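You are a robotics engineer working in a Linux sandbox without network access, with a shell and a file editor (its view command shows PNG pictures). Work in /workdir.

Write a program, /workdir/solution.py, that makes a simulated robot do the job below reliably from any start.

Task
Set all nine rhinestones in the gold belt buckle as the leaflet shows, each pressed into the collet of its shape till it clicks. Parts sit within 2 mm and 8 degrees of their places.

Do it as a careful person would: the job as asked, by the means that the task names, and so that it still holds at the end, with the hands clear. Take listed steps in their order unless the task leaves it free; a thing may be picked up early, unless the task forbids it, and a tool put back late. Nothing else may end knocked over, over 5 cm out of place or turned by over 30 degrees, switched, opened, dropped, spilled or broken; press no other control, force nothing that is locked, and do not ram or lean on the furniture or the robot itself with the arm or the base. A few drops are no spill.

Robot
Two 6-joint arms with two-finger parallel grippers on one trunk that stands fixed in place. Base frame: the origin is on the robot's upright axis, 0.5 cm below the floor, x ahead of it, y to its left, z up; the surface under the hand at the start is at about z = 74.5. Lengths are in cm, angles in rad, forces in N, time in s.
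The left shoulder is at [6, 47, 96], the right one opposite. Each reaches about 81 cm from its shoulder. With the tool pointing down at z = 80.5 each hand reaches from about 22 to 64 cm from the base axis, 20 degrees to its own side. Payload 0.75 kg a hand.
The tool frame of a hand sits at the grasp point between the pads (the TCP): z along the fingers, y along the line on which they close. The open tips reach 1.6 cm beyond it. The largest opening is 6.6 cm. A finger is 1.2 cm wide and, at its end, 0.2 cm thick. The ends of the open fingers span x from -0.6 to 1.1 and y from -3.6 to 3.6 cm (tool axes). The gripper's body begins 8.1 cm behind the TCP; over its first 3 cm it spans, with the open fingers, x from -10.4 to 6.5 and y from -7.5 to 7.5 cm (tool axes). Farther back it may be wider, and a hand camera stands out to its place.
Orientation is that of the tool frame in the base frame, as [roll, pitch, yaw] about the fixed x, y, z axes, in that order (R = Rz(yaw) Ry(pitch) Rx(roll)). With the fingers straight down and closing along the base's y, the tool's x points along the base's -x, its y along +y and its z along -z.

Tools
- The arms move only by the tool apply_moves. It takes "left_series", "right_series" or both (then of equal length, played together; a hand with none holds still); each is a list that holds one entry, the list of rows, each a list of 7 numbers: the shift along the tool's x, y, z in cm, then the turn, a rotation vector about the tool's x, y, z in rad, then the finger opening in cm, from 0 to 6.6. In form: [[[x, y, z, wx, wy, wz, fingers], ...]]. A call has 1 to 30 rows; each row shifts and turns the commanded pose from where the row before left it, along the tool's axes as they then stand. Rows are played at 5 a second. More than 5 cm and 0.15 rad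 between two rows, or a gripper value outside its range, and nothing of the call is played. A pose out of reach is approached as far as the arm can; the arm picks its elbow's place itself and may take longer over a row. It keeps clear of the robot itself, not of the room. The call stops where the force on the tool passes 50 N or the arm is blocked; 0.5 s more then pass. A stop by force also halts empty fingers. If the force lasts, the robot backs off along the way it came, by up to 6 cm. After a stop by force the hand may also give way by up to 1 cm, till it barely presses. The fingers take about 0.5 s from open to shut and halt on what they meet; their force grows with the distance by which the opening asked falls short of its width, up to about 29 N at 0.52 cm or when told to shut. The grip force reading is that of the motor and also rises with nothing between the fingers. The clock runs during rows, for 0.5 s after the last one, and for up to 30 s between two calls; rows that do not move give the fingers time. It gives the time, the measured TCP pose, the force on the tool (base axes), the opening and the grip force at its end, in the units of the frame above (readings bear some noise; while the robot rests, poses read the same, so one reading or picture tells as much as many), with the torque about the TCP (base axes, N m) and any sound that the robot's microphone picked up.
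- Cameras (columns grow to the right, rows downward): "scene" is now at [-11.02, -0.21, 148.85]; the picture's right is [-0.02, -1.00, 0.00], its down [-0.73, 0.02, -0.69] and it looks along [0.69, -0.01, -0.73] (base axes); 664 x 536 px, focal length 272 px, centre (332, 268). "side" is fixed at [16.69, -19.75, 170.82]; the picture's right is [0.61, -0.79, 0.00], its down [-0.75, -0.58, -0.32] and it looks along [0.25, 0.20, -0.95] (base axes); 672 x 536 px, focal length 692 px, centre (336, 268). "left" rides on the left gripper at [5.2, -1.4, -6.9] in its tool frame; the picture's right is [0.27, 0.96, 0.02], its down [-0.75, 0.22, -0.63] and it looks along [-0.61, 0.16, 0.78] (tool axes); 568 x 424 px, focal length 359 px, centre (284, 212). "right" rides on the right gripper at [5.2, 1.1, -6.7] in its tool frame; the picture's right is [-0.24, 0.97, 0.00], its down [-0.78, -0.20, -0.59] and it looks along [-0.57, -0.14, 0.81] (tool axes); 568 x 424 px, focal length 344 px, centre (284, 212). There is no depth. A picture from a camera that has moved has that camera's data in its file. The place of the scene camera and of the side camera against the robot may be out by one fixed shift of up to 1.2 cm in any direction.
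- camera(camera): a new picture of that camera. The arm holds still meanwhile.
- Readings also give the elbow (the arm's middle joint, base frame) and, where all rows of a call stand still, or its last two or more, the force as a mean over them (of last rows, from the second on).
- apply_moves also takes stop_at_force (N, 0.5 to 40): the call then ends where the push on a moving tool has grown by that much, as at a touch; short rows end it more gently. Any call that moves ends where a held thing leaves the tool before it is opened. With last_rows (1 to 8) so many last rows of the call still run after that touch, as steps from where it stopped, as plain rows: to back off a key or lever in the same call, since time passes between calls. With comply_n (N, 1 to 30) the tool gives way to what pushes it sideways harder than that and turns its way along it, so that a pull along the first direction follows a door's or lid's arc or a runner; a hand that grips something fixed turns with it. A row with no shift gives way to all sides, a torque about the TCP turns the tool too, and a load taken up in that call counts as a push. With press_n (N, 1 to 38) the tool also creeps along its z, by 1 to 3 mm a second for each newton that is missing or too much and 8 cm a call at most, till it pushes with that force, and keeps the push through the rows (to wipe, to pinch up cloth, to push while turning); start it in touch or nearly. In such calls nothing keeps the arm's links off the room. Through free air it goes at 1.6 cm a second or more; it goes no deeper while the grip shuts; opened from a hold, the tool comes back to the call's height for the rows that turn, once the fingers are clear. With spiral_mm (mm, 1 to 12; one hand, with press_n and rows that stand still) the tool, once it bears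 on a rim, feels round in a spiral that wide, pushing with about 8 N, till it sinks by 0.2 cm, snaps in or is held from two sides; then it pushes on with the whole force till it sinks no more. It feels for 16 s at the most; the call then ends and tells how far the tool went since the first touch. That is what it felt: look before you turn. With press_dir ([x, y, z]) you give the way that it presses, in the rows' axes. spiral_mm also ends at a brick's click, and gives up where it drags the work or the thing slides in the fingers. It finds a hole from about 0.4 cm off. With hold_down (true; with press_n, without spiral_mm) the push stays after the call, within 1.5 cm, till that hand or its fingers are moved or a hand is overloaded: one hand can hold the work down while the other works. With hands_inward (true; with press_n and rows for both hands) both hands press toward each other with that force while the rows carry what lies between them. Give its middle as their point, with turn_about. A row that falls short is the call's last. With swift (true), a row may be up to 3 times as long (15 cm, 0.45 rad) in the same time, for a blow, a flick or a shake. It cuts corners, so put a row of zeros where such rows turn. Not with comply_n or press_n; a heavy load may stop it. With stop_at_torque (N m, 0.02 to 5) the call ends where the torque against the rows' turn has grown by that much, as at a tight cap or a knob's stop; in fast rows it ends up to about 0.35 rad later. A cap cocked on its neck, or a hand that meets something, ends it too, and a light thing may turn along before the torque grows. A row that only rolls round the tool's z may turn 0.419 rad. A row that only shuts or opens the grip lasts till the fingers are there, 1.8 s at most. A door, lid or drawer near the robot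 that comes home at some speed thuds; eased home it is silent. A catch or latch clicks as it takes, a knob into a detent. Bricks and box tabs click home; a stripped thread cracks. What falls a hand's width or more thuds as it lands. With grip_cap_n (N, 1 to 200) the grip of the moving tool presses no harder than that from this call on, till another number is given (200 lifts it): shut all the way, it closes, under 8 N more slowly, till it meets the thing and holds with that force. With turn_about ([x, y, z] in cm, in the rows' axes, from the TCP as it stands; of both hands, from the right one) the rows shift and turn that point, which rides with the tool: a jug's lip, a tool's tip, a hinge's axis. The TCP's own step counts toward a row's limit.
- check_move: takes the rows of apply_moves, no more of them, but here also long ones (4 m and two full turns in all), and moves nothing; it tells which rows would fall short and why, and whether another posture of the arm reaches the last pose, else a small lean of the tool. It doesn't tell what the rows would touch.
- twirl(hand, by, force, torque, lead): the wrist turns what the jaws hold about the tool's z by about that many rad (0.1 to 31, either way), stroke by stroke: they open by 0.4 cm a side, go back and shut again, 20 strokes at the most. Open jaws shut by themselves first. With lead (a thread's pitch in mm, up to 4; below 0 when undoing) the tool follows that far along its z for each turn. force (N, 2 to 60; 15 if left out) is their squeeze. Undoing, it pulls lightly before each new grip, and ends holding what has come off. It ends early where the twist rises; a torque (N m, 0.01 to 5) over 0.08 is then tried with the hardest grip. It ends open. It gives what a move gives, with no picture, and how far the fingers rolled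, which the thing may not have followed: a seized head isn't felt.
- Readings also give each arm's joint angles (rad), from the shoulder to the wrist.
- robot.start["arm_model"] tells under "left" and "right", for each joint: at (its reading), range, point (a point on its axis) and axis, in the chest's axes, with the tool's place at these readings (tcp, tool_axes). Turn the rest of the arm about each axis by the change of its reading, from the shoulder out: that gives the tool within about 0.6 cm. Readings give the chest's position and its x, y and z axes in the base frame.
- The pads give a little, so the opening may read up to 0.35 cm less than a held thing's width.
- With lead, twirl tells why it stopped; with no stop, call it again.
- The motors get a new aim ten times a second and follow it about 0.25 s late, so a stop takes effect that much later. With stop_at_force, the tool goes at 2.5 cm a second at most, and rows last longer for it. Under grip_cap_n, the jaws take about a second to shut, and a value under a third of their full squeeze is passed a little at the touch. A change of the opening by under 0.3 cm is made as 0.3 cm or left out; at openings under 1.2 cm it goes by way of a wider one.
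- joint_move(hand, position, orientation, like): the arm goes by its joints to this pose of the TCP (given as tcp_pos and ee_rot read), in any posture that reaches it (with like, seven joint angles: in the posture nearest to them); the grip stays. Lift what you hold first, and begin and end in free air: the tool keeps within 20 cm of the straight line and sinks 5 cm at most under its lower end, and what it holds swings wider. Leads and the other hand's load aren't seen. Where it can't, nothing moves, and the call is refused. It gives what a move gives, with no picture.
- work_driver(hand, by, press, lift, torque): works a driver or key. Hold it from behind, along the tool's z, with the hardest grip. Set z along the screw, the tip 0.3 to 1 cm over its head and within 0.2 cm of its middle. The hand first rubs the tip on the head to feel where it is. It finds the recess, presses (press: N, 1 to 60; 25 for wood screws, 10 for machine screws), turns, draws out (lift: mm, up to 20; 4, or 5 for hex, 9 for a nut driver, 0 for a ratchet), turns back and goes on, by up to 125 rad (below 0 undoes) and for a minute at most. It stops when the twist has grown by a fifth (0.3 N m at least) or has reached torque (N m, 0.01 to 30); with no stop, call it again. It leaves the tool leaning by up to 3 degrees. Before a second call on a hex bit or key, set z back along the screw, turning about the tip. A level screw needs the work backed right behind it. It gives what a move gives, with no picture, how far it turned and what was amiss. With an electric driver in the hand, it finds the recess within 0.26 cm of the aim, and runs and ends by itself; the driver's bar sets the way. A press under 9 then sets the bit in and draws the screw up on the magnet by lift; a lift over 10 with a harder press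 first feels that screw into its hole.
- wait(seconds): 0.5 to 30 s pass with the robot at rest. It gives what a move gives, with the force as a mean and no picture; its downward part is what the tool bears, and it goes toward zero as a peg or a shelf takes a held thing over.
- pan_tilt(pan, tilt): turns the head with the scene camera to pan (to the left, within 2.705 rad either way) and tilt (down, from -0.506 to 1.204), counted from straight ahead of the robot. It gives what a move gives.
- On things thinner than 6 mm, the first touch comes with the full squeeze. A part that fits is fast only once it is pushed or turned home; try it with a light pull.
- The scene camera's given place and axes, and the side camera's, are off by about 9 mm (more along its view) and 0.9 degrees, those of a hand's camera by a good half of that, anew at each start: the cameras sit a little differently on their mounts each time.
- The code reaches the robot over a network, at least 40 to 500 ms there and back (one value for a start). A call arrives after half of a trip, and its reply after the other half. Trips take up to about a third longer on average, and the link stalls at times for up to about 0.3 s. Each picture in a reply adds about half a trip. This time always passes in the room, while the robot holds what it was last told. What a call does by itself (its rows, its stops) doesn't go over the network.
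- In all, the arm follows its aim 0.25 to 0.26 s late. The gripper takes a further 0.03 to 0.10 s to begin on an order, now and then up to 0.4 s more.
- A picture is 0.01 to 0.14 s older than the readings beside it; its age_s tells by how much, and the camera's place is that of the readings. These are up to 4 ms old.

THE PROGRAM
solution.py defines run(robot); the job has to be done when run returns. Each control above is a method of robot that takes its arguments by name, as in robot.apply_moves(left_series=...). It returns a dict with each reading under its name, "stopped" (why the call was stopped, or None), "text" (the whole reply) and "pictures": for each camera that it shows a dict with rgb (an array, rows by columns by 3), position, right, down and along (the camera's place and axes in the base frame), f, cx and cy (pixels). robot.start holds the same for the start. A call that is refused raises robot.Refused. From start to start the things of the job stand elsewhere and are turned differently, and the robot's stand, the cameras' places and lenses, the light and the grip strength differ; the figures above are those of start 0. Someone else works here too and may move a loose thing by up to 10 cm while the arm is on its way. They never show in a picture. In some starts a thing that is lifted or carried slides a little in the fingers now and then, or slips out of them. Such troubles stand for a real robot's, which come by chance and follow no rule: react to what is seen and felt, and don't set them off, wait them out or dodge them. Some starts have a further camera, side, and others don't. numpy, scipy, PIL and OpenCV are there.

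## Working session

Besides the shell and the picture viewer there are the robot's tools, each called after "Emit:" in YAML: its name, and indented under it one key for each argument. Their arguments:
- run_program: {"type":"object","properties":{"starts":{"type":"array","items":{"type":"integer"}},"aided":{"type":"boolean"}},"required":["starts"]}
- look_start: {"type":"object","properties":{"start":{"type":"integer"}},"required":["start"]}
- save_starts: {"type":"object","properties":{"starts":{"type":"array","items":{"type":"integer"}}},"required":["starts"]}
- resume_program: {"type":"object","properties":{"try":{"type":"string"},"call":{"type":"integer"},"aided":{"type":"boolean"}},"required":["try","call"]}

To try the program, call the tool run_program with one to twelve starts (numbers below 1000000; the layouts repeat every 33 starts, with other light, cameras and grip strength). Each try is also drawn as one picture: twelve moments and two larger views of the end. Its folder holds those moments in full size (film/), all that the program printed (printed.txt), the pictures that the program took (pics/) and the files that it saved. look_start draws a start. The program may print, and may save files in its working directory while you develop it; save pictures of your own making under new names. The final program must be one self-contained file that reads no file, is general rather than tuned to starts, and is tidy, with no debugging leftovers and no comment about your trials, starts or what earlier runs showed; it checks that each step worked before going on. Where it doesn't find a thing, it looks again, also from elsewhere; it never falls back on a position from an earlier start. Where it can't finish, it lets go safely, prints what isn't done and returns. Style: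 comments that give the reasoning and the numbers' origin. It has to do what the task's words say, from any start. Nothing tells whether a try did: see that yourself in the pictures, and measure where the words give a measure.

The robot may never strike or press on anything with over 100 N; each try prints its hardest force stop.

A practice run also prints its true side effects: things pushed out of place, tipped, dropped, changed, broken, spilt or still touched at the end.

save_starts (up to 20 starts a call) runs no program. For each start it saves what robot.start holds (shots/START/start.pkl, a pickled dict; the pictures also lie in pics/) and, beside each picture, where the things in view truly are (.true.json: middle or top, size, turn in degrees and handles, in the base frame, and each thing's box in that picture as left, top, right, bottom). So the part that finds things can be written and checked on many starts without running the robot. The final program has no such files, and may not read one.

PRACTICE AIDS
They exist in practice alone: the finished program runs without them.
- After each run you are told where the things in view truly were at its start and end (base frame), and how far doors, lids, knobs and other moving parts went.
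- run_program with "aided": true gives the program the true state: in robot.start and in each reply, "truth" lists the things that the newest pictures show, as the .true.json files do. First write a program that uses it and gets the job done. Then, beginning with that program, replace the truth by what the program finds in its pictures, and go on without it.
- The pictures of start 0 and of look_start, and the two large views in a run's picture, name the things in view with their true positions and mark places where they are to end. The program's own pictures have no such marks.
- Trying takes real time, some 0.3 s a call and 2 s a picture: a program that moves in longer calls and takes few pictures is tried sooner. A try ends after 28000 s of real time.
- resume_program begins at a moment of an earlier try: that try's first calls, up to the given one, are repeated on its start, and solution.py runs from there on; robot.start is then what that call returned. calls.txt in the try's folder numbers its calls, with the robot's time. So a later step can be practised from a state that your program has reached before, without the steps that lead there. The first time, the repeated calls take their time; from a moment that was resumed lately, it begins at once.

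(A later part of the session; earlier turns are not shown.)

Emit:
run_program:
  starts: [6,9]
  aided: true

```text
start 6: the program ran to its end; ended at 523 s after 276 calls; force stops 0; side effects: none; picture: runs/005_start6/film.png
truly, at the start (base frame, cm): oblong red rhinestone middle [38.9, -11.8, 74.1], turned 120.0 degrees; square green rhinestone middle [39.6, -1.1, 74.1], turned -134.0 degrees; square green rhinestone middle [46.0, 24.7, 74.1], turned 33.0 degrees; pointed purple rhinestone middle [35.5, -6.2, 74.1], turned -13.0 degrees; pointed purple rhinestone middle [34.0, 3.6, 74.1], turned -20.0 degrees; round pink rhinestone middle [58.8, -8.9, 74.1], turned 1.0 degrees; round pink rhinestone middle [50.3, -16.7, 75.0], turned 101.0 degrees; round pink rhinestone middle [37.7, 6.8, 74.1], turned 9.0 degrees; round pink rhinestone middle [57.1, 6.3, 74.1], turned -98.0 degrees; stone board middle [46.5, 16.7, 73.9], turned -87.0 degrees; gold belt buckle middle [48.8, -1.3, 76.2], turned -84.0 degrees; stone board middle [50.0, -21.6, 73.9], turned -85.0 degrees; leaflet middle [71.3, 4.5, 86.4], turned -78.0 degrees; red barrel bead middle [46.2, -36.6, 75.5], turned -34.0 degrees; gold spacer bead middle [43.5, -40.6, 74.8], turned -34.0 degrees; faceted pink bead middle [40.9, -44.5, 75.2], turned -34.0 degrees
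truly, at the end (base frame, cm): oblong red rhinestone middle [38.9, -11.8, 74.1], turned 120.0 degrees; square green rhinestone middle [30.7, 0.1, 74.1], turned -131.0 degrees; square green rhinestone middle [46.0, 24.7, 74.1], turned 33.0 degrees; pointed purple rhinestone middle [35.5, -6.2, 74.1], turned -13.0 degrees; pointed purple rhinestone middle [34.0, 3.6, 74.1], turned -20.0 degrees; round pink rhinestone middle [58.8, -8.9, 74.1], turned 1.0 degrees; round pink rhinestone middle [50.3, -16.7, 75.0], turned 101.0 degrees; round pink rhinestone middle [37.7, 6.8, 74.1], turned 9.0 degrees; round pink rhinestone middle [57.1, 6.3, 74.1], turned -98.0 degrees; stone board middle [46.5, 16.7, 73.9], turned -87.0 degrees; gold belt buckle middle [48.8, -1.3, 76.2], turned -84.0 degrees; stone board middle [50.0, -21.6, 73.9], turned -85.0 degrees; leaflet middle [71.3, 4.5, 86.4], turned -78.0 degrees
5.275 -1.1   77.7  ] err [0.295 0.03  0.54 ] rot [ 0.46  -0.46  -0.322] F [0.9, -1.4, 2.5] q [1.112, 0.794, 0.0, 1.332, -0.412, 0.89, 1.36] None []
right t 439.5 cmd [35.275 -1.1   84.7  ] err [ 0.035 -0.6   -1.27 ] rot [-1.217  0.288 -0.589] F [0.1, 1.0, -2.1] q [1.114, 0.702, 0.0, 1.312, -0.375, 1.026, 1.297] None []
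right t 445.6 cmd [39.6   -0.386 78.1  ] err [-0.07   0.516  0.65 ] rot [ 0.345 -0.353  0.225] F [-1.0, 1.2, 1.8] q [0.876, 0.822, 0.0, 1.257, 0.311, 0.805, 2.253] None []
right t 447.4 cmd [39.6   -0.386 85.1  ] err [-0.53  -0.254 -1.44 ] rot [-1.262  1.057  0.5  ] F [0.2, 0.5, -1.3] q [0.873, 0.733, 0.0, 1.241, 0.279, 0.942, 2.299] None []
right t 455.7 cmd [38.37  -2.793 77.7  ] err [0.41  0.073 0.73 ] rot [ 0.343 -0.211 -0.795] F [0.4, 0.7, 2.3] q [0.934, 0.902, 0.0, 1.063, 0.0, 1.171, 0.003] None []
right t 457.4 cmd [38.37  -2.793 84.7  ] err [-0.04  -0.507 -1.42 ] rot [-1.446  1.032 -0.566] F [0.6, 0.5, -2.6] q [0.934, 0.834, 0.0, 1.023, 0.0, 1.318, 0.002] None []
right t 465.9 cmd [31.175 -6.2   77.7  ] err [0.395 0.09  0.67 ] rot [ 0.299 -0.517 -0.266] F [0.8, -0.1, 2.1] q [1.145, 0.623, 0.0, 1.67, -0.485, 0.752, 1.492] None []
right t 467.6 cmd [31.175 -6.2   84.7  ] err [ 0.085 -0.59  -0.94 ] rot [-1.324  0.173 -0.572] F [-0.2, -0.1, -2.1] q [1.145, 0.51, 0.0, 1.655, -0.422, 0.899, 1.403] None []
right t 473.8 cmd [35.5   -5.486 78.1  ] err [-0.02   0.406  0.74 ] rot [ 0.459 -0.353  0.167] F [-0.1, 1.2, 1.6] q [0.873, 0.632, 0.0, 1.63, 0.384, 0.632, 2.155] None []
right t 475.5 cmd [35.5   -5.486 85.1  ] err [-0.57  -0.194 -0.97 ] rot [-1.145  0.951  0.233] F [0.4, -0.3, -3.2] q [0.873, 0.522, 0.0, 1.613, 0.319, 0.785, 2.241] None []
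right t 483.8 cmd [34.27  -7.893 77.7  ] err [0.36  0.143 0.6  ] rot [ 0.408 -0.413 -0.567] F [0.4, 0.2, 1.7] q [0.941, 0.691, 0.0, 1.485, -0.002, 0.956, 0.009] None []
right t 485.5 cmd [34.27  -7.893 84.7  ] err [-0.02  -0.387 -0.95 ] rot [-1.162  0.741 -0.623] F [0.2, -0.8, -1.3] q [0.941, 0.597, 0.0, 1.45, -0.002, 1.121, 0.009] None []
left t 508.0 cmd [30. 13. 98.] err [0.07 0.41 0.06] rot [ 0.321 -0.229  0.206] F [-1.6, 4.2, -0.7] q [0.951, 0.208, 0.0, 1.567, -0.005, 1.37, 0.955] None []
left t 513.6 cmd [30. 13. 98.] err [0.09 0.15 0.03] rot [ 0.003 -0.32   0.928] F [0.4, 0.5, 0.2] q [0.955, 0.211, 0.0, 1.562, -0.005, 1.365, -0.6] None []
left t 521.9 cmd [30. 13. 98.] err [0.06 0.19 0.03] rot [ 0.172 -0.206 -0.012] F [-0.5, 3.3, -1.5] q [0.955, 0.211, 0.0, 1.562, -0.005, 1.367, 2.525] None []

start 9: the program ran to its end; ended at 449 s after 259 calls; force stops 0; side effects: none; picture: runs/005_start9/film.png
truly, at the start (base frame, cm): oblong red rhinestone middle [30.1, 18.3, 73.7], turned -151.0 degrees; square green rhinestone middle [30.7, -5.7, 73.7], turned -179.0 degrees; square green rhinestone middle [53.2, 14.1, 73.7], turned -130.0 degrees; pointed purple rhinestone middle [44.9, 36.0, 74.7], turned 77.0 degrees; pointed purple rhinestone middle [34.6, -6.6, 74.7], turned -116.0 degrees; round pink rhinestone middle [37.8, -12.9, 74.7], turned -4.0 degrees; round pink rhinestone middle [56.3, -1.8, 73.7], turned -31.0 degrees; round pink rhinestone middle [31.7, 11.2, 73.7], turned 47.0 degrees; round pink rhinestone middle [56.9, -7.1, 73.7], turned -131.0 degrees; gold belt buckle middle [43.5, 10.9, 75.8], turned -77.0 degrees; stone board middle [40.0, 33.2, 73.6], turned 118.0 degrees; stone board middle [42.6, -7.3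, 73.6], turned 100.0 degrees; leaflet middle [68.0, 16.3, 85.4], turned -80.0 degrees; red barrel bead middle [50.2, -23.0, 75.0], turned -47.0 degrees; gold spacer bead middle [46.8, -26.2, 74.4], turned -47.0 degrees; bead board middle [48.4, -28.0, 73.6], turned -47.0 degrees
truly, at the end (base frame, cm): oblong red rhinestone middle [30.1, 18.3, 73.7], turned -151.0 degrees; square green rhinestone middle [30.7, -5.7, 73.7], turned -179.0 degrees; square green rhinestone middle [53.2, 14.1, 73.7], turned -130.0 degrees; pointed purple rhinestone middle [44.9, 36.0, 74.7], turned 77.0 degrees; pointed purple rhinestone middle [34.6, -6.6, 74.7], turned -116.0 degrees; round pink rhinestone middle [37.8, -12.9, 74.7], turned -4.0 degrees; round pink rhinestone middle [56.3, -1.8, 73.7], turned -31.0 degrees; round pink rhinestone middle [31.7, 11.2, 73.7], turned 47.0 degrees; round pink rhinestone middle [56.9, -7.1, 73.7], turned -131.0 degrees; gold belt buckle middle [43.5, 10.9, 75.8], turned -77.0 degrees; stone board middle [40.0, 33.2, 73.6], turned 118.0 degrees; stone board middle [42.6, -7.3, 73.6], turned 100.0 degrees; red barrel bead middle [50.2, -23.0, 75.0], turned -47.0 degrees; gold spacer bead middle [46.8, -26.2, 74.4], turned -47.0 degrees; leaflet middle [68.0, 16.3, 85.4], turned -80.0 degrees; bead board middle [48.4, -28.0, 73.6], turned -47.0 degrees
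.3  ] err [0.465 0.23  0.55 ] rot [ 0.73  -0.346 -0.051] F [0.5, -0.6, 1.1] q [1.157, 0.593, 0.0, 1.703, -0.482, 0.744, 1.499] None []
right t 370.8 cmd [30.275 -6.6   85.3  ] err [ 0.185 -0.5   -1.02 ] rot [-1.11   0.344 -0.378] F [-1.6, 0.0, -1.4] q [1.155, 0.48, 0.0, 1.684, -0.415, 0.899, 1.407] None []
right t 377.0 cmd [34.6   -5.886 78.7  ] err [0.09  0.556 0.69 ] rot [ 0.746 -0.352  0.166] F [0.3, 0.4, 1.5] q [0.88, 0.602, 0.0, 1.669, 0.394, 0.621, 2.15] None []
right t 378.6 cmd [34.6   -5.886 85.7  ] err [-0.47  -0.104 -1.15 ] rot [-0.862  0.947  0.637] F [-0.7, 0.2, -3.1] q [0.88, 0.492, 0.0, 1.648, 0.326, 0.777, 2.232] None []
right t 386.7 cmd [33.37  -8.293 78.3  ] err [0.51  0.273 0.5  ] rot [ 0.802 -0.263 -0.565] F [1.1, 0.4, 2.2] q [0.948, 0.66, 0.0, 1.524, 0.005, 0.944, 0.012] None []
right t 388.3 cmd [33.37  -8.293 85.3  ] err [-0.02  -0.487 -1.17 ] rot [-0.987  0.98  -0.569] F [0.5, -0.9, -1.6] q [0.948, 0.562, 0.0, 1.499, 0.005, 1.107, 0.012] None []
right t 395.5 cmd [ 33.475 -12.9    78.3  ] err [0.485 0.22  0.65 ] rot [ 0.676 -0.347 -0.243] F [1.4, 0.7, 2.6] q [1.019, 0.497, 0.0, 1.89, -0.525, 0.62, 1.436] None []
right t 397.1 cmd [ 33.475 -12.9    85.3  ] err [ 0.045 -0.55  -0.86 ] rot [-0.947  0.576 -0.661] F [0.4, -0.7, -2.2] q [1.019, 0.367, 0.0, 1.873, -0.429, 0.782, 1.314] None []
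right t 403.1 cmd [ 37.8   -12.186  78.7  ] err [0.13  0.506 0.52 ] rot [ 0.745 -0.084  0.152] F [1.1, 0.3, 1.5] q [0.724, 0.552, 0.0, 1.775, 0.473, 0.623, 1.93] None []
right t 404.7 cmd [ 37.8   -12.186  85.7  ] err [-0.53  -0.024 -1.04 ] rot [-0.576  1.325  0.775] F [-0.2, -0.2, -2.4] q [0.724, 0.429, 0.0, 1.756, 0.389, 0.782, 2.03] None []
right t 412.4 cmd [ 36.57  -14.593  78.3  ] err [0.44  0.233 0.52 ] rot [ 0.608 -0.334 -0.623] F [1.0, 0.0, 1.5] q [0.81, 0.585, 0.0, 1.669, 0.005, 0.878, -0.127] None []
right t 414.0 cmd [ 36.57  -14.593  85.3  ] err [-0.12  -0.337 -1.02 ] rot [-0.839  1.084 -0.513] F [-0.5, -0.4, -2.3] q [0.81, 0.478, 0.0, 1.639, 0.005, 1.047, -0.127] None []
left t 435.4 cmd [30. 13. 98.] err [-0.09  0.53  0.73] rot [ 0.034  0.172 -0.034] F [-1.8, 3.9, -0.8] q [0.949, 0.195, 0.0, 1.56, 0.003, 1.386, 0.948] None []
left t 440.6 cmd [30. 13. 98.] err [0.06 0.51 0.74] rot [ 0.115 -0.09   0.986] F [-2.1, 2.6, -0.9] q [0.949, 0.199, 0.0, 1.555, -0.003, 1.388, -0.606] None []
left t 448.4 cmd [30. 13. 98.] err [0.15 0.31 0.73] rot [-0.115 -0.091 -0.183] F [-0.3, 0.5, -0.4] q [0.949, 0.202, 0.0, 1.552, 0.0, 1.384, 2.515] None []
```

```bash
cd /workdir; python3 - <<'E'
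import cv2,numpy as np,pickle
L=pickle.load(open('runs/005_start6/log.pkl','rb'))
g=[list(r['pictures'].values())[0]['rgb'] for r in L if r.get('tag')=='gripper']
g=[cv2.resize(i,(568,424)) if k%3!=1 else cv2.resize(i[150:362,130:414],(568,424),interpolation=cv2.INTER_CUBIC) for k,i in enumerate(g)]
cv2.imwrite('dev/m.png',np.vstack([np.hstack(g[k::3]) for k in range(2)])[:,:,::-1])
E
```

```text
(no output)
```

View /workdir/dev/m.png

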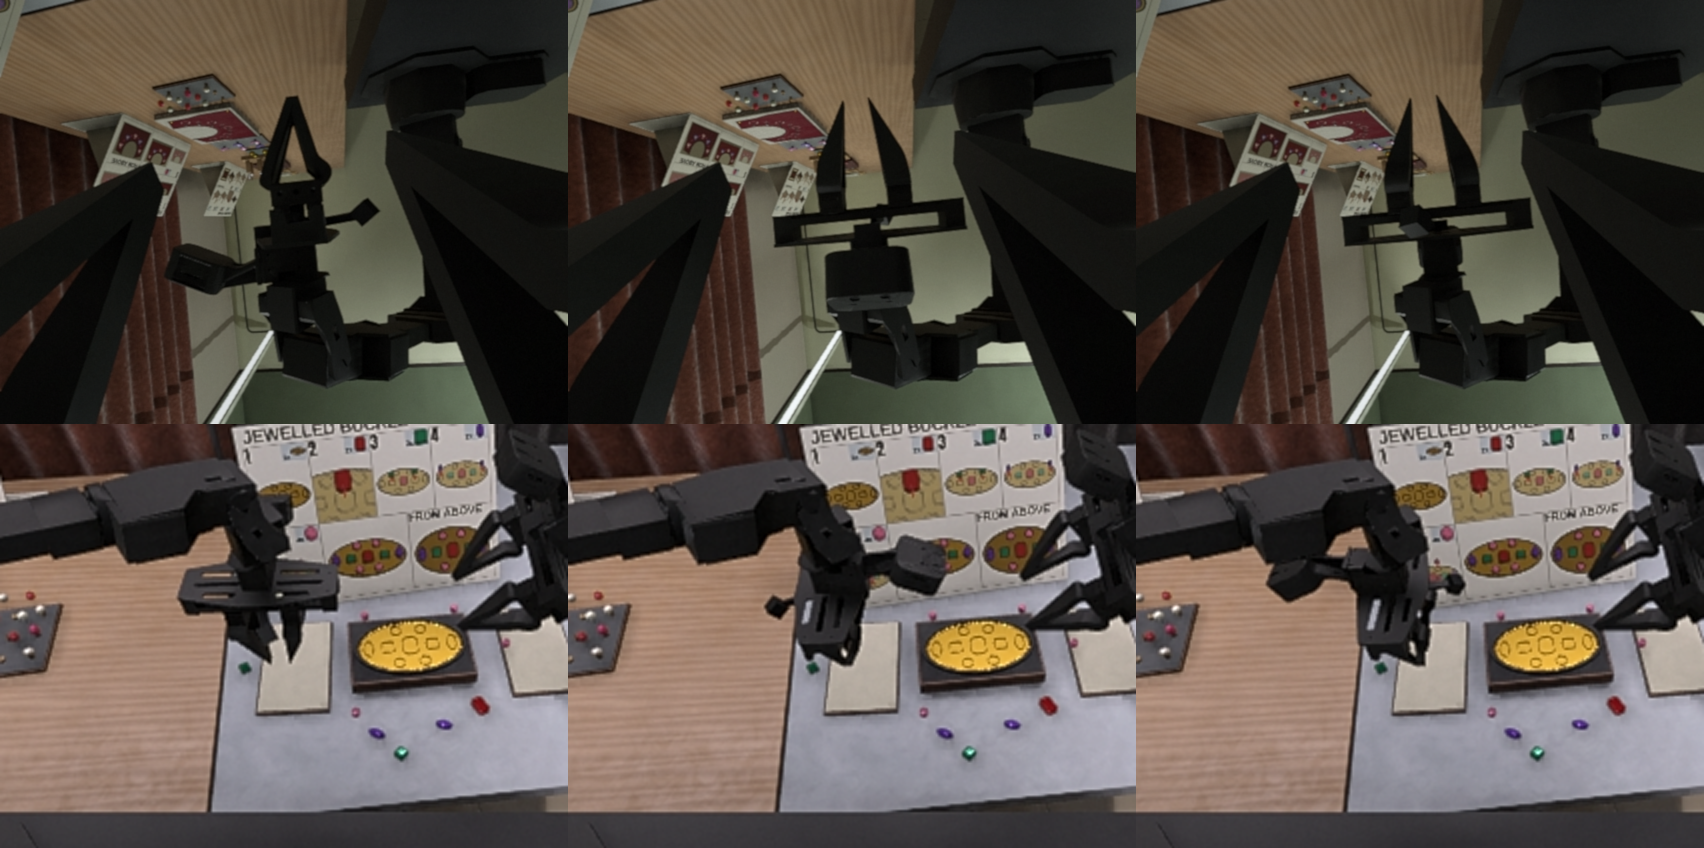

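```bash
cd /workdir; python3 - <<'E'
import cv2,numpy as np,pickle
L=pickle.load(open('runs/005_start6/log.pkl','rb'))
b=[t for t in L[0]['truth'] if 'buckle' in t['name']][0]
ims=[]
for k,r in enumerate([r for r in L if r.get('tag')=='buckle']):
    if k%2: continue
    p=r['pictures'][r['hand']]; im=p['rgb'].copy()
    a=np.linspace(0,6.28,60); y=np.radians(b['yaw']); e=np.c_[np.cos(a)*b['size'][0]/2,np.sin(a)*b['size'][1]/2]
    P=np.c_[e@np.array([[np.cos(y),np.sin(y)],[-np.sin(y),np.cos(y)]]),0*a]+b['centre']-p['position']
    uv=np.c_[P@p['right'],P@p['down']]/(P@p['along'])[:,None]*p['f']+[p['cx'],p['cy']]
    cv2.polylines(im,[uv.astype(np.int32)],True,(255,0,0),2); cv2.putText(im,str(k),(10,410),0,1.5,(255,255,0),3)
    ims.append(cv2.resize(im,None,fx=.45,fy=.45,interpolation=cv2.INTER_AREA))
ims+=[ims[0]*0]*2
cv2.imwrite('dev/m.png',np.vstack([np.hstack(ims[k*6:k*6+6]) for k in range(4)])[:,:,::-1])
E
```

```text
(no output)
```

View /workdir/dev/m.png

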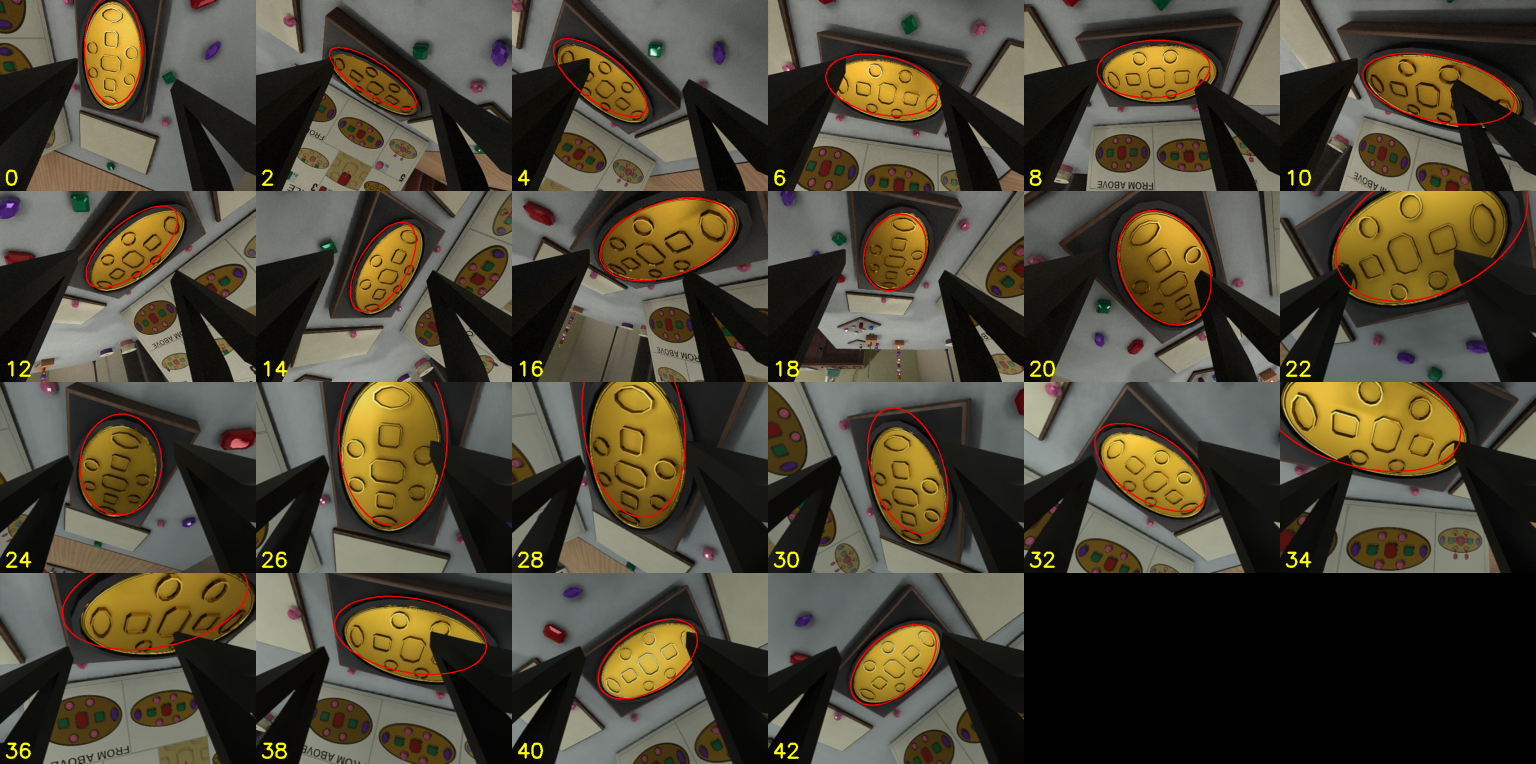

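```bash
cd /workdir; cat > dev/bm.py <<'E'
import cv2,numpy as np,pickle
from scipy.spatial.transform import Rotation as Rot
from scipy.optimize import least_squares,minimize
from scipy.ndimage import map_coordinates as mc
np.set_printoptions(precision=3, suppress=True, linewidth=200)
def rz(a): c,s=np.cos(a),np.sin(a); return np.array([[c,-s,0],[s,c,0],[0,0,1]])
def proj(p,R,t,P):
    Q=P@R.T+t; return Q[:,:2]/Q[:,2:]*p['f']+[p['cx']-.5,p['cy']-.5]
def gold(im):
    f=im.astype(np.float32); return (np.minimum(f[...,0],f[...,1]*1.25)-f[...,2]>.45*f[...,0])&(f[...,0]>55)
def octa(a,b,c): return np.array([[a,b-c],[a-c,b],[c-a,b],[-a,b-c],[-a,c-b],[c-a,-b],[a-c,-b],[a,c-b]])
def dens(P,d=.12):
    o=[]
    for a,b in zip(P,np.roll(P,-1,0)):
        n=max(1,int(round(np.linalg.norm(b-a)/d))); o+=[a+(b-a)*(i+.5)/n for i in range(n)]
    return np.array(o)
def rect(p,R,t,z=0,ppc=100,ext=(8.5,5.3)):
    u,v=np.meshgrid(np.arange(-ext[0],ext[0],1/ppc),np.arange(ext[1],-ext[1],-1/ppc))
    uv=proj(p,R,t,np.c_[u.ravel(),v.ravel(),0*u.ravel()+z]).astype(np.float32).reshape(*u.shape,2)
    return cv2.remap(p['rgb'],uv,None,cv2.INTER_CUBIC)
def views(run):
    L=pickle.load(open(f'runs/{run}/log.pkl','rb'))
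    b=[t for t in L[0]['truth'] if 'buckle' in t['name']][0]
    for r in L:
        if r.get('tag')=='buckle':
            p=r['pictures'][r['hand']]; C=Rot.from_matrix(np.array([p['right'],p['down'],p['along']])).as_matrix()
            yield r,p,C@rz(np.radians(b['yaw'])),C@(np.array(b['centre'])-p['position']),b
E
cat > dev/a2.py <<'E'
import sys; sys.path.insert(0,'dev')
from bm import *
a=np.arange(12)*np.pi/6; ci=np.c_[np.cos(a),np.sin(a)]
pl=[octa(1.15,1.65,.5)]+[octa(1,1,.3)+[s*3.3,0] for s in(1,-1)]+[ci*[.8,1.4]+[s*6.2,0] for s in(1,-1)]+[ci*.8+[s*2,r*3] for s in(1,-1) for r in (1,-1)]
P=np.vstack([dens(x) for x in pl]); P=np.c_[P,0*P[:,0]+.15]
a=np.linspace(0,2*np.pi,200,endpoint=False); E=np.c_[8*np.cos(a),4.83*np.sin(a),0*a]
out=[]
for run in ('005_start6','005_start9'):
  for r,p,R0,t0,b in views(run):
    s=b['size'][0]/16
    g=gold(p['rgb']); g=cv2.morphologyEx(g.astype(np.uint8),cv2.MORPH_CLOSE,np.ones((5,5)))
    cs,_=cv2.findContours(g,cv2.RETR_EXTERNAL,cv2.CHAIN_APPROX_NONE); m=np.zeros_like(g); cv2.drawContours(m,[max(cs,key=cv2.contourArea)],0,1,-1)
    l=np.log(p['rgb'][...,:2].astype(np.float32).mean(2)+20); l=cv2.GaussianBlur(l,(0,0),.8)
    e=np.minimum(np.hypot(cv2.Sobel(l,-1,1,0),cv2.Sobel(l,-1,0,1)),.6)*cv2.erode(m,np.ones((11,11)))
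    x=np.zeros(6)
    def pose(x): return R0@Rot.from_rotvec(x[3:]/8).as_matrix(),t0/s+x[:3]
    for sg,we in ((14,0),(7,1),(3.5,3),(2,3)):
        mb=cv2.GaussianBlur(m.astype(np.float32),(0,0),sg); eb=cv2.GaussianBlur(e,(0,0),sg)
        def f(x):
            R,t=pose(x); S=lambda I,Q: mc(I,proj(p,R,t,Q).T[::-1],order=1,mode='nearest').mean()
            k=1+sg*.006
            return -(S(mb,E/k)-S(mb,E*k))*(1 if sg>5 else .2)-we*S(eb,P)+.003*(x@x)
        x=minimize(f,x,method='BFGS',options=dict(eps=1e-3,maxiter=40)).x
    out.append((run,r,*pose(x),s,b))
pickle.dump(out,open('dev/views.pkl','wb'))
ims=[rect(r['pictures'][r['hand']],R,t,.15,18) for _,r,R,t,s,b in out]
cv2.imwrite('dev/m.png',cv2.resize(np.vstack([np.hstack(ims[k*8:k*8+8]) for k in range(11)])[:,:,::-1],None,fx=.6,fy=.6,interpolation=cv2.INTER_AREA))
E
python3 dev/a2.py
```

```text
(no output)
```

View /workdir/dev/m.png

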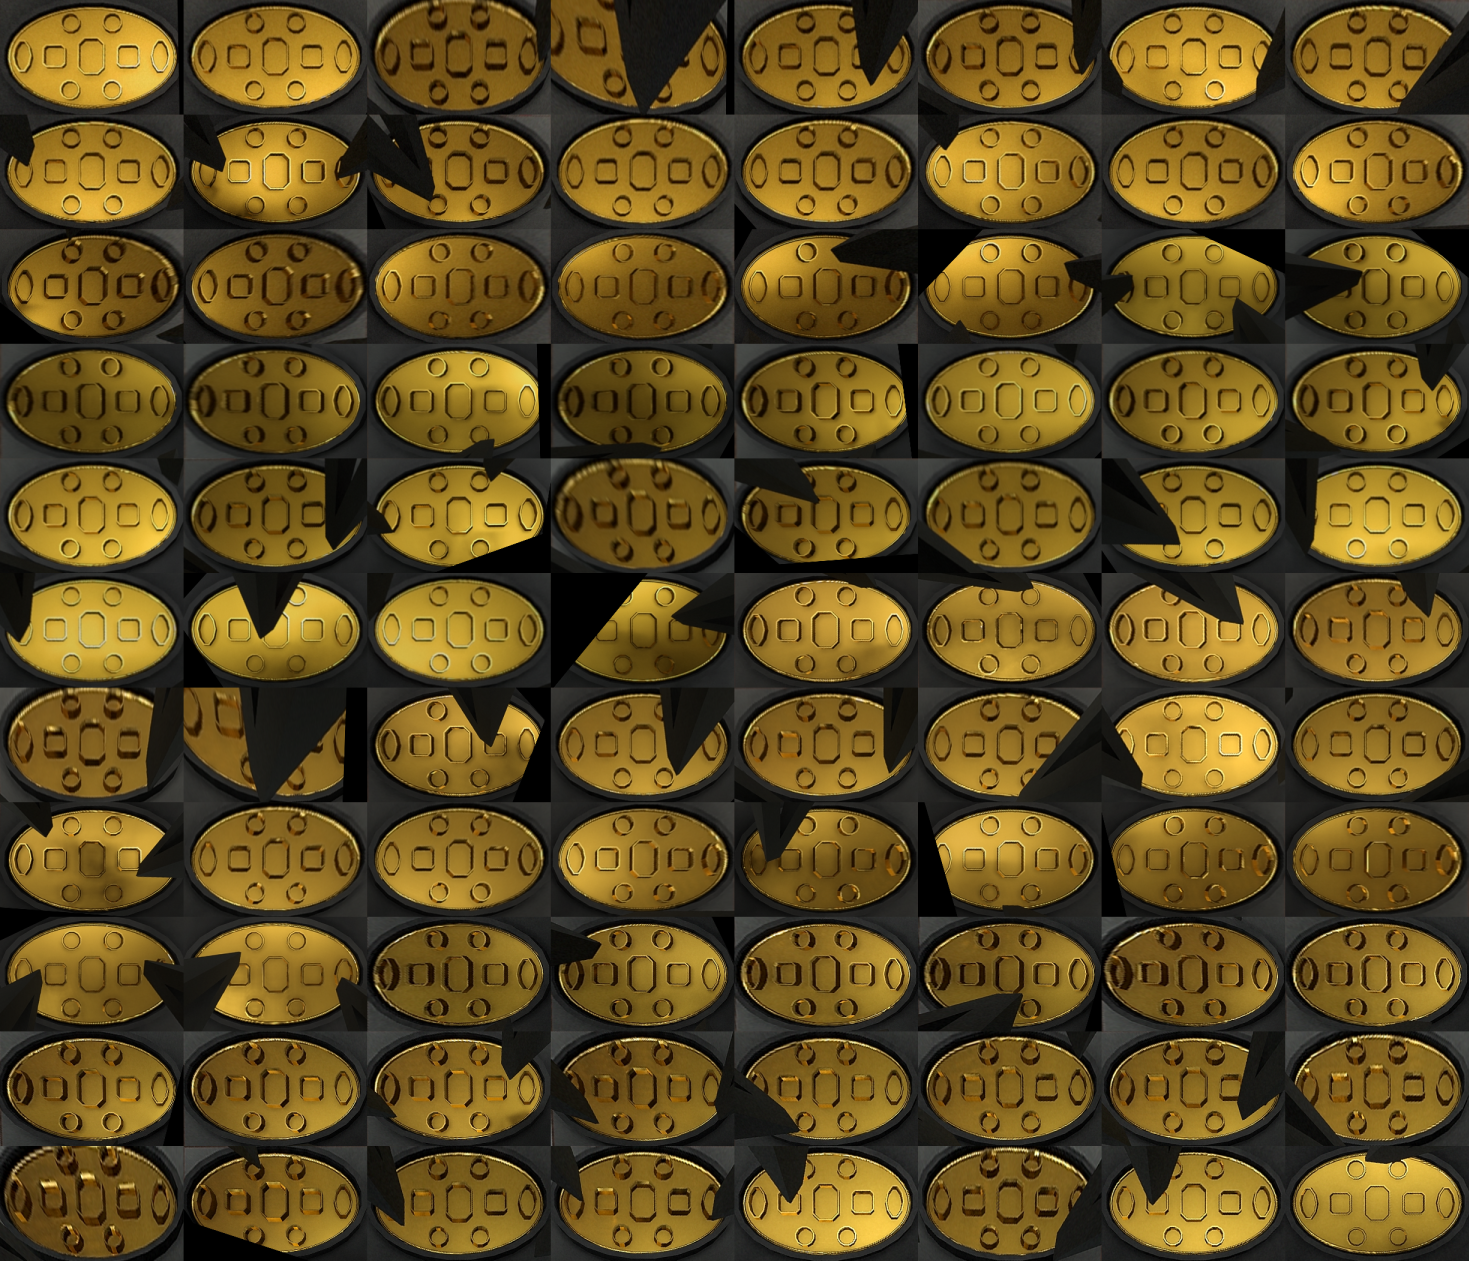

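```bash
cd /workdir; python3 - <<'E'
import sys; sys.path.insert(0,'dev')
from bm import *
V=pickle.load(open('dev/views.pkl','rb'))
ims=[]
for k in (26,39):
    _,r,R,t,s,b=V[k]; print(-R.T@t)
    im=rect(r['pictures'][r['hand']],R,t,.15,100)[30:750,700:]
    for x in range(-1,9):
        for y in range(-2,6): cv2.drawMarker(im,(150+100*x,500-100*y),(0,0,255),0,8)
    ims.append(im)
_,r,R,t,s,b=V[36]; a=cv2.resize(r['pictures'][r['hand']]['rgb'][0:120,170:570],None,fx=5,fy=5,interpolation=cv2.INTER_CUBIC)
cv2.imwrite('dev/m.png',np.vstack([np.hstack(ims),a[::-1,::-1]])[:,:,::-1])
E
```

```text
[ 6.098 -1.916 13.608]
[ -1.324 -10.191  17.551]Traceback (most recent call last):
  File "<stdin>", line 12, in <module>
    return _nx.concatenate(arrs, 0, dtype=dtype, casting=casting)
           ~~~~~~~~~~~~~~~^^^^^^^^^^^^^^^^^^^^^^^^^^^^^^^^^^^^^^^
ValueError: all the input array dimensions except for the concatenation axis must match exactly, but along dimension 1, the array at index 0 has size 2000 and the array at index 1 has size 1990
```

View /workdir/dev/m.png

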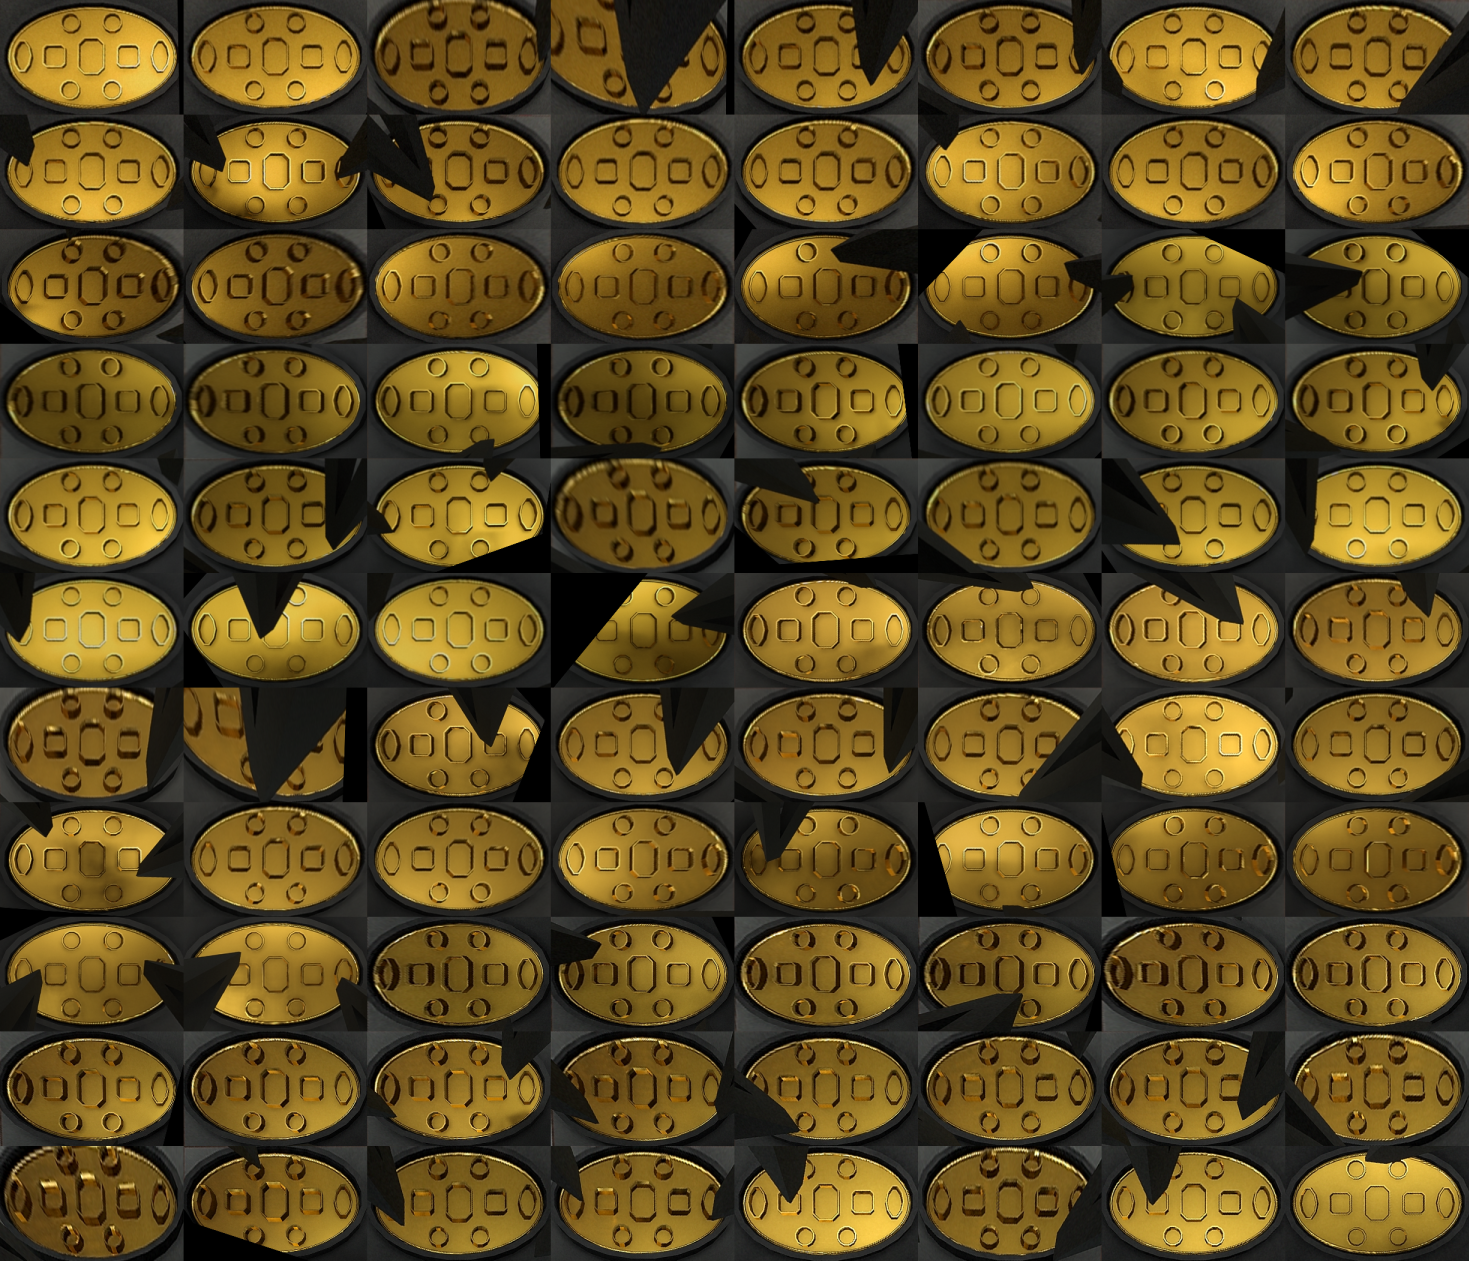

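```bash
cd /workdir; rm dev/m.png; python3 - <<'E'
import sys; sys.path.insert(0,'dev')
from bm import *
V=pickle.load(open('dev/views.pkl','rb'))
ims=[]
for k in (26,39):
    _,r,R,t,s,b=V[k]; print(-R.T@t)
    im=rect(r['pictures'][r['hand']],R,t,.15,100)[30:750,700:1690].copy()
    for x in range(-1,9):
        for y in range(-2,6): cv2.drawMarker(im,(150+100*x,500-100*y),(0,0,255),0,8)
    ims.append(im)
_,r,R,t,s,b=V[36]; a=cv2.resize(r['pictures'][r['hand']]['rgb'][0:130,170:566],None,fx=5,fy=5,interpolation=cv2.INTER_CUBIC)
cv2.imwrite('dev/m.png',cv2.resize(np.vstack([np.hstack(ims),a[::-1,::-1]])[:,:,::-1],None,fx=.8,fy=.8,interpolation=cv2.INTER_AREA))
E
```

```text
[ 6.098 -1.916 13.608]
[ -1.324 -10.191  17.551]
```

View /workdir/dev/m.png

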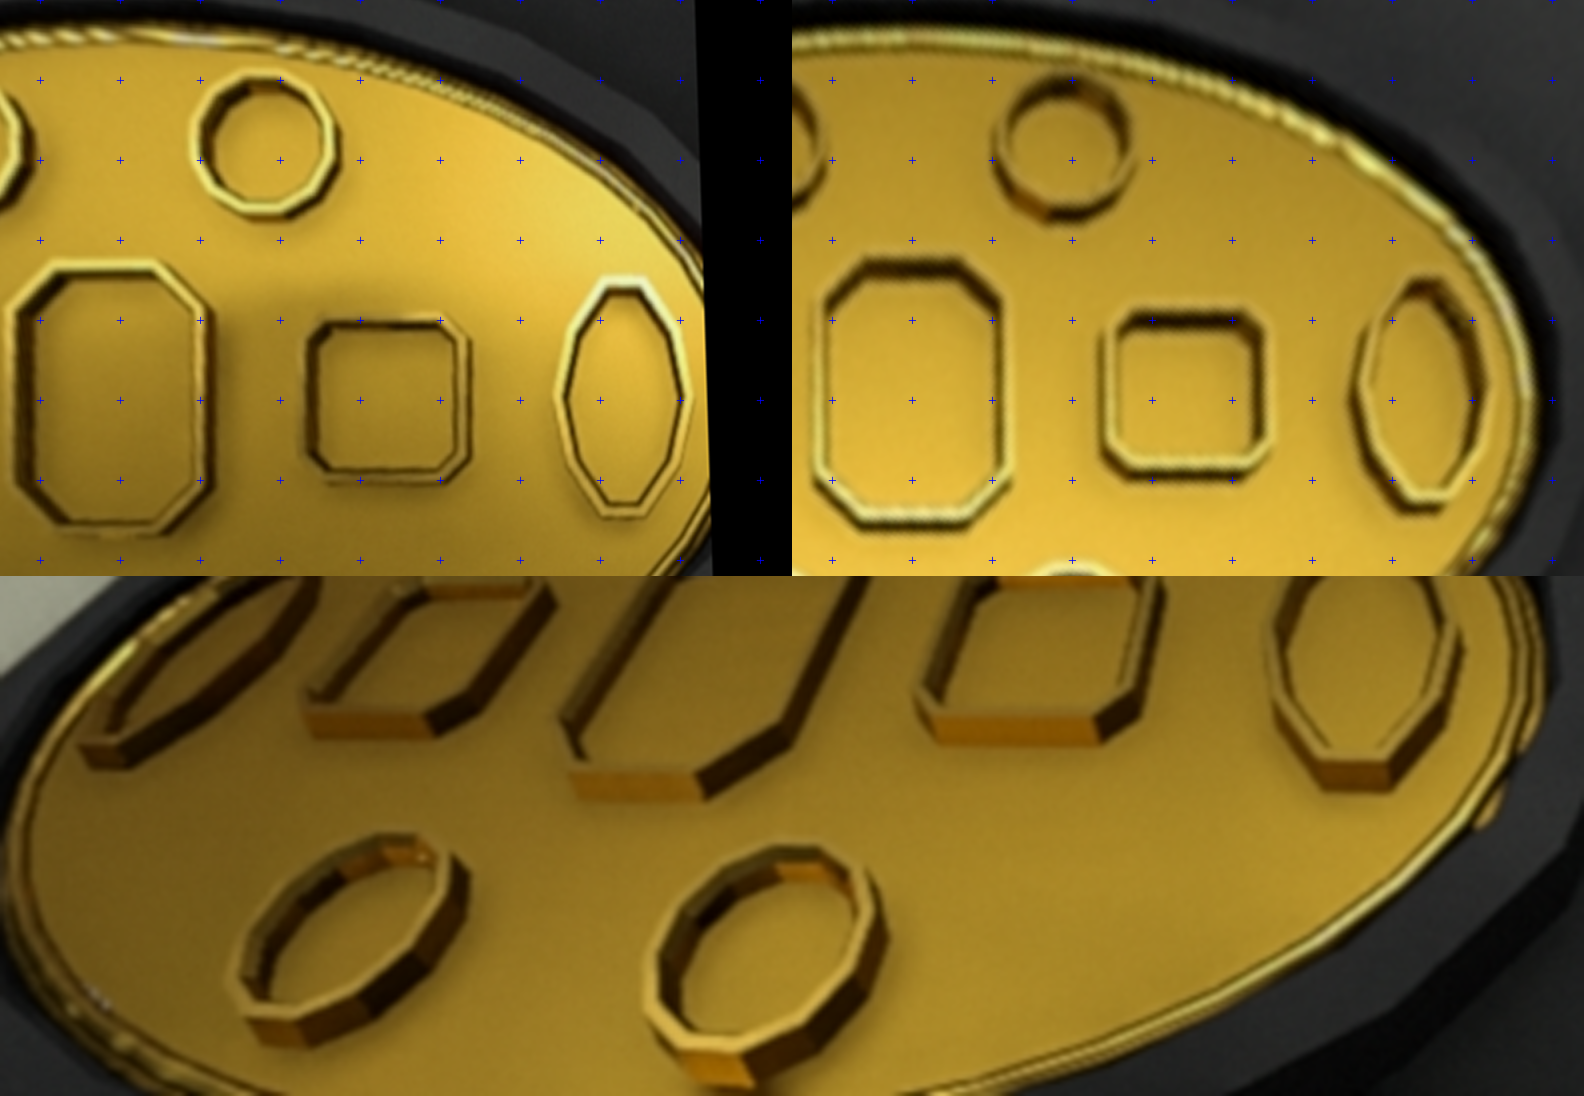

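```bash
cd /workdir; cat > dev/a3.py <<'E'
import sys; sys.path.insert(0,'dev')
from bm import *
from scipy.sparse import lil_matrix
V=pickle.load(open('dev/views.pkl','rb'))
G=dict(ra=1.06,rb=1.54,rc=.5,ga=.87,gc=.2,gu=3.35,nu=6.25,n0=.7,n1=.53,n1v=.68,n2=.15,n2v=1.3,pr=.72,pu=1.85,pv=3.15,H=.33,ch=.06,top=.11,k1=0.,ff=0.,cx=0.,cy=0.)
K=list(G)
def shapes(g):
    a=np.arange(12)*np.pi/6+np.pi/12; ci=np.c_[np.cos(a),np.sin(a)]*g['pr']
    nv=np.array([[g['n0'],0],[g['n1'],g['n1v']],[g['n2'],g['n2v']],[-g['n2'],g['n2v']],[-g['n1'],g['n1v']]]); nv=np.r_[nv,-nv]
    return [octa(g['ra'],g['rb'],g['rc'])]+[octa(g['ga'],g['ga'],g['gc'])+[s*g['gu'],0] for s in(1,-1)]+[nv+[s*g['nu'],0] for s in(1,-1)]+[ci+[s*g['pu'],r*g['pv']] for s in(1,-1) for r in (1,-1)]
S0=shapes(G); A0=np.vstack(S0);B0=np.vstack([np.roll(x,-1,0) for x in S0])
cnt=np.maximum(1,(np.linalg.norm(B0-A0,axis=1)/.3).astype(int)); idx=np.repeat(np.arange(len(A0)),cnt); fr=np.concatenate([(np.arange(n)+1)/(n+1) for n in cnt])
def sections(g):
    S=shapes(g);A=np.vstack(S)[idx];B=np.vstack([np.roll(x,-1,0) for x in S])[idx]
    T=(B-A)/np.linalg.norm(B-A,axis=1)[:,None]; N=np.c_[T[:,1],-T[:,0],0*fr]; P=np.c_[A+(B-A)*fr[:,None],0*fr]; Z=np.array([0,0,g['H']])
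    w=g['ch']+g['top']
    return np.stack([P,P+N*g['ch']+Z,P+N*w+Z,P+N*w],1),np.c_[T,0*fr],N
def pj(p,R,t,P,g):
    Q=P@R.T+t; x=Q[...,:2]/Q[...,2:]; x=x*(1+g['k1']*(x*x).sum(-1,keepdims=True)); return x*p['f']*(1+g['ff'])+[p['cx']-.5+g['cx'],p['cy']-.5+g['cy']]
def measure(p,R,t,g,rng):
    im=p['rgb']; l=cv2.GaussianBlur(im[...,:2].astype(np.float32).mean(2),(0,0),.6)
    m=cv2.erode(cv2.morphologyEx(gold(im).astype(np.uint8),cv2.MORPH_CLOSE,np.ones((15,15))),np.ones((5,5)))
    E,T,N=sections(g); uv=pj(p,R,t,E,g); tt=pj(p,R,t,E[:,1]+T*.05,g)-uv[:,1]; tt/=np.linalg.norm(tt,axis=1)[:,None]
    n=np.c_[-tt[:,1],tt[:,0]]; n*=np.sign(((uv[:,2]-uv[:,1])*n).sum(1))[:,None]
    d=((uv-uv[:,1:2])*n[:,None]).sum(2); vin=-d[:,0]>3; vout=d[:,3]-d[:,2]>3
    vis=np.c_[vin,vin,vout,vout]&(mc(m,uv.transpose(2,0,1)[::-1],order=0)>0).all(1)[:,None]
    sh=np.arange(-rng,rng+.01,.1); X=uv[:,:,None]+n[:,None,None]*sh[:,None]
    f=lambda X: mc(l,np.moveaxis(X,-1,0)[::-1],order=1)
    gr=(f(X+n[:,None,None]*.7)-f(X-n[:,None,None]*.7))*np.array([-1,1,-1,1])[:,None]
    if rng>2: gr=np.repeat((gr*vis[...,None]).sum(1,keepdims=True),4,1)
    j=gr.argmax(2); vis&=(gr.max(2)>10)&(j>0)&(j<len(sh)-1)
    i,e=np.nonzero(vis); return i,e,n[i],(uv[i,e]*n[i]).sum(1)+sh[j[i,e]]
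W=[]
for run,r,R,t,s,b in V:
    p=r['pictures'][r['hand']]; E=sections(G)[0]
    for rng in (7,5,3,1.8):
        i,e,n,o=measure(p,R,t,G,rng)
        if len(i)<60: break
        f=lambda x:(pj(p,R@Rot.from_rotvec(x[3:]).as_matrix(),t+x[:3],E[i,e],G)*n).sum(1)-o
        z=least_squares(f,np.zeros(6),loss='cauchy',f_scale=.7); R=R@Rot.from_rotvec(z.x[3:]).as_matrix(); t=t+z.x[:3]
    if len(i)>=100 and np.median(abs(z.fun))<.6: W.append([run,r,R,t,s,b])
print(len(W))
for it in range(3):
    M=[measure(w[1]['pictures'][w[1]['hand']],w[2],w[3],G,1.6) for w in W]
    def f(x):
        g=dict(zip(K,x)); E=sections(g)[0]; o=[]
        for k,(w,(i,e,n,ob)) in enumerate(zip(W,M)):
            y=x[len(K)+6*k:][:6]; o.append((pj(w[1]['pictures'][w[1]['hand']],w[2]@Rot.from_rotvec(y[3:]).as_matrix(),w[3]+y[:3],E[i,e],g)*n).sum(1)-ob)
        return np.concatenate(o+[[(g['nu']-6.25)*300]])
    n=sum(len(m[0]) for m in M); sp=lil_matrix((n+1,len(K)+6*len(W))); sp[:,:len(K)]=1; a=0
    for k,m in enumerate(M): sp[a:a+len(m[0]),len(K)+6*k:len(K)+6*k+6]=1; a+=len(m[0])
    z=least_squares(f,np.r_[list(G.values()),np.zeros(6*len(W))],jac_sparsity=sp,loss='soft_l1',f_scale=.3,x_scale='jac',max_nfev=25)
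    G=dict(zip(K,z.x))
    for k,w in enumerate(W): y=z.x[len(K)+6*k:][:6]; w[2]=w[2]@Rot.from_rotvec(y[3:]).as_matrix(); w[3]=w[3]+y[:3]
    print(n,np.median(abs(z.fun)),{k:round(float(v),3) for k,v in G.items()})
pickle.dump(W,open('dev/views2.pkl','wb'))
E
python3 dev/a3.py; python3 - <<'E'
import cv2,numpy as np,pickle
rows={}
for run in ('005_start6','005_start9'):
  for r in pickle.load(open(f'/workdir/runs/{run}/log.pkl','rb')):
    if 'rhine' in r.get('tag','') and r['R'][2,0]<-.2:
        im=r['pictures'][r['hand']]['rgb']; h=cv2.cvtColor(im,cv2.COLOR_RGB2HSV); m=(h[...,1]>100)&(h[...,2]>40)&((h[...,0]>50)|(h[...,0]<4)); m[:,:190]=0;m[:,400:]=0;m[230:]=0;m[:80]=0
        n,lab,st,c=cv2.connectedComponentsWithStats(m.astype(np.uint8))
        if n<2: continue
        k=1+st[1:,4].argmax()
        if st[k,4]>500: rows.setdefault(r['tag'],[]).append(cv2.resize(cv2.getRectSubPix(im,(100,100),tuple(c[k]))[::-1,::-1],(360,360),interpolation=cv2.INTER_CUBIC))
m=np.hstack([np.vstack([v[0],v[-1]]) for v in rows.values()])
cv2.imwrite('/workdir/dev/m.png',(255*(m[:,:,::-1]/255)**.7).astype(np.uint8))
E
```

```text
68
10547 0.1637726215569506 {'ra': 1.035, 'rb': 1.492, 'rc': 0.48, 'ga': 0.854, 'gc': 0.204, 'gu': 3.351, 'nu': 6.25, 'n0': 0.672, 'n1': 0.511, 'n1v': 0.751, 'n2': 0.165, 'n2v': 1.261, 'pr': 0.718, 'pu': 1.9, 'pv': 3.082, 'H': 0.363, 'ch': 0.056, 'top': 0.128, 'k1': -0.0, 'ff': 0.0, 'cx': -0.092, 'cy': 0.521}
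11079 0.15706639995950056 {'ra': 1.033, 'rb': 1.487, 'rc': 0.479, 'ga': 0.852, 'gc': 0.203, 'gu': 3.351, 'nu': 6.25, 'n0': 0.67, 'n1': 0.514, 'n1v': 0.736, 'n2': 0.166, 'n2v': 1.258, 'pr': 0.716, 'pu': 1.902, 'pv': 3.078, 'H': 0.365, 'ch': 0.057, 'top': 0.131, 'k1': 0.001, 'ff': -0.0, 'cx': -0.002, 'cy': 0.198}
11134 0.173406907880576 {'ra': 1.032, 'rb': 1.487, 'rc': 0.478, 'ga': 0.851, 'gc': 0.203, 'gu': 3.351, 'nu': 6.25, 'n0': 0.669, 'n1': 0.513, 'n1v': 0.738, 'n2': 0.166, 'n2v': 1.257, 'pr': 0.716, 'pu': 1.902, 'pv': 3.079, 'H': 0.365, 'ch': 0.057, 'top': 0.131, 'k1': 0.001, 'ff': -0.0, 'cx': 0.003, 'cy': 0.118}
```

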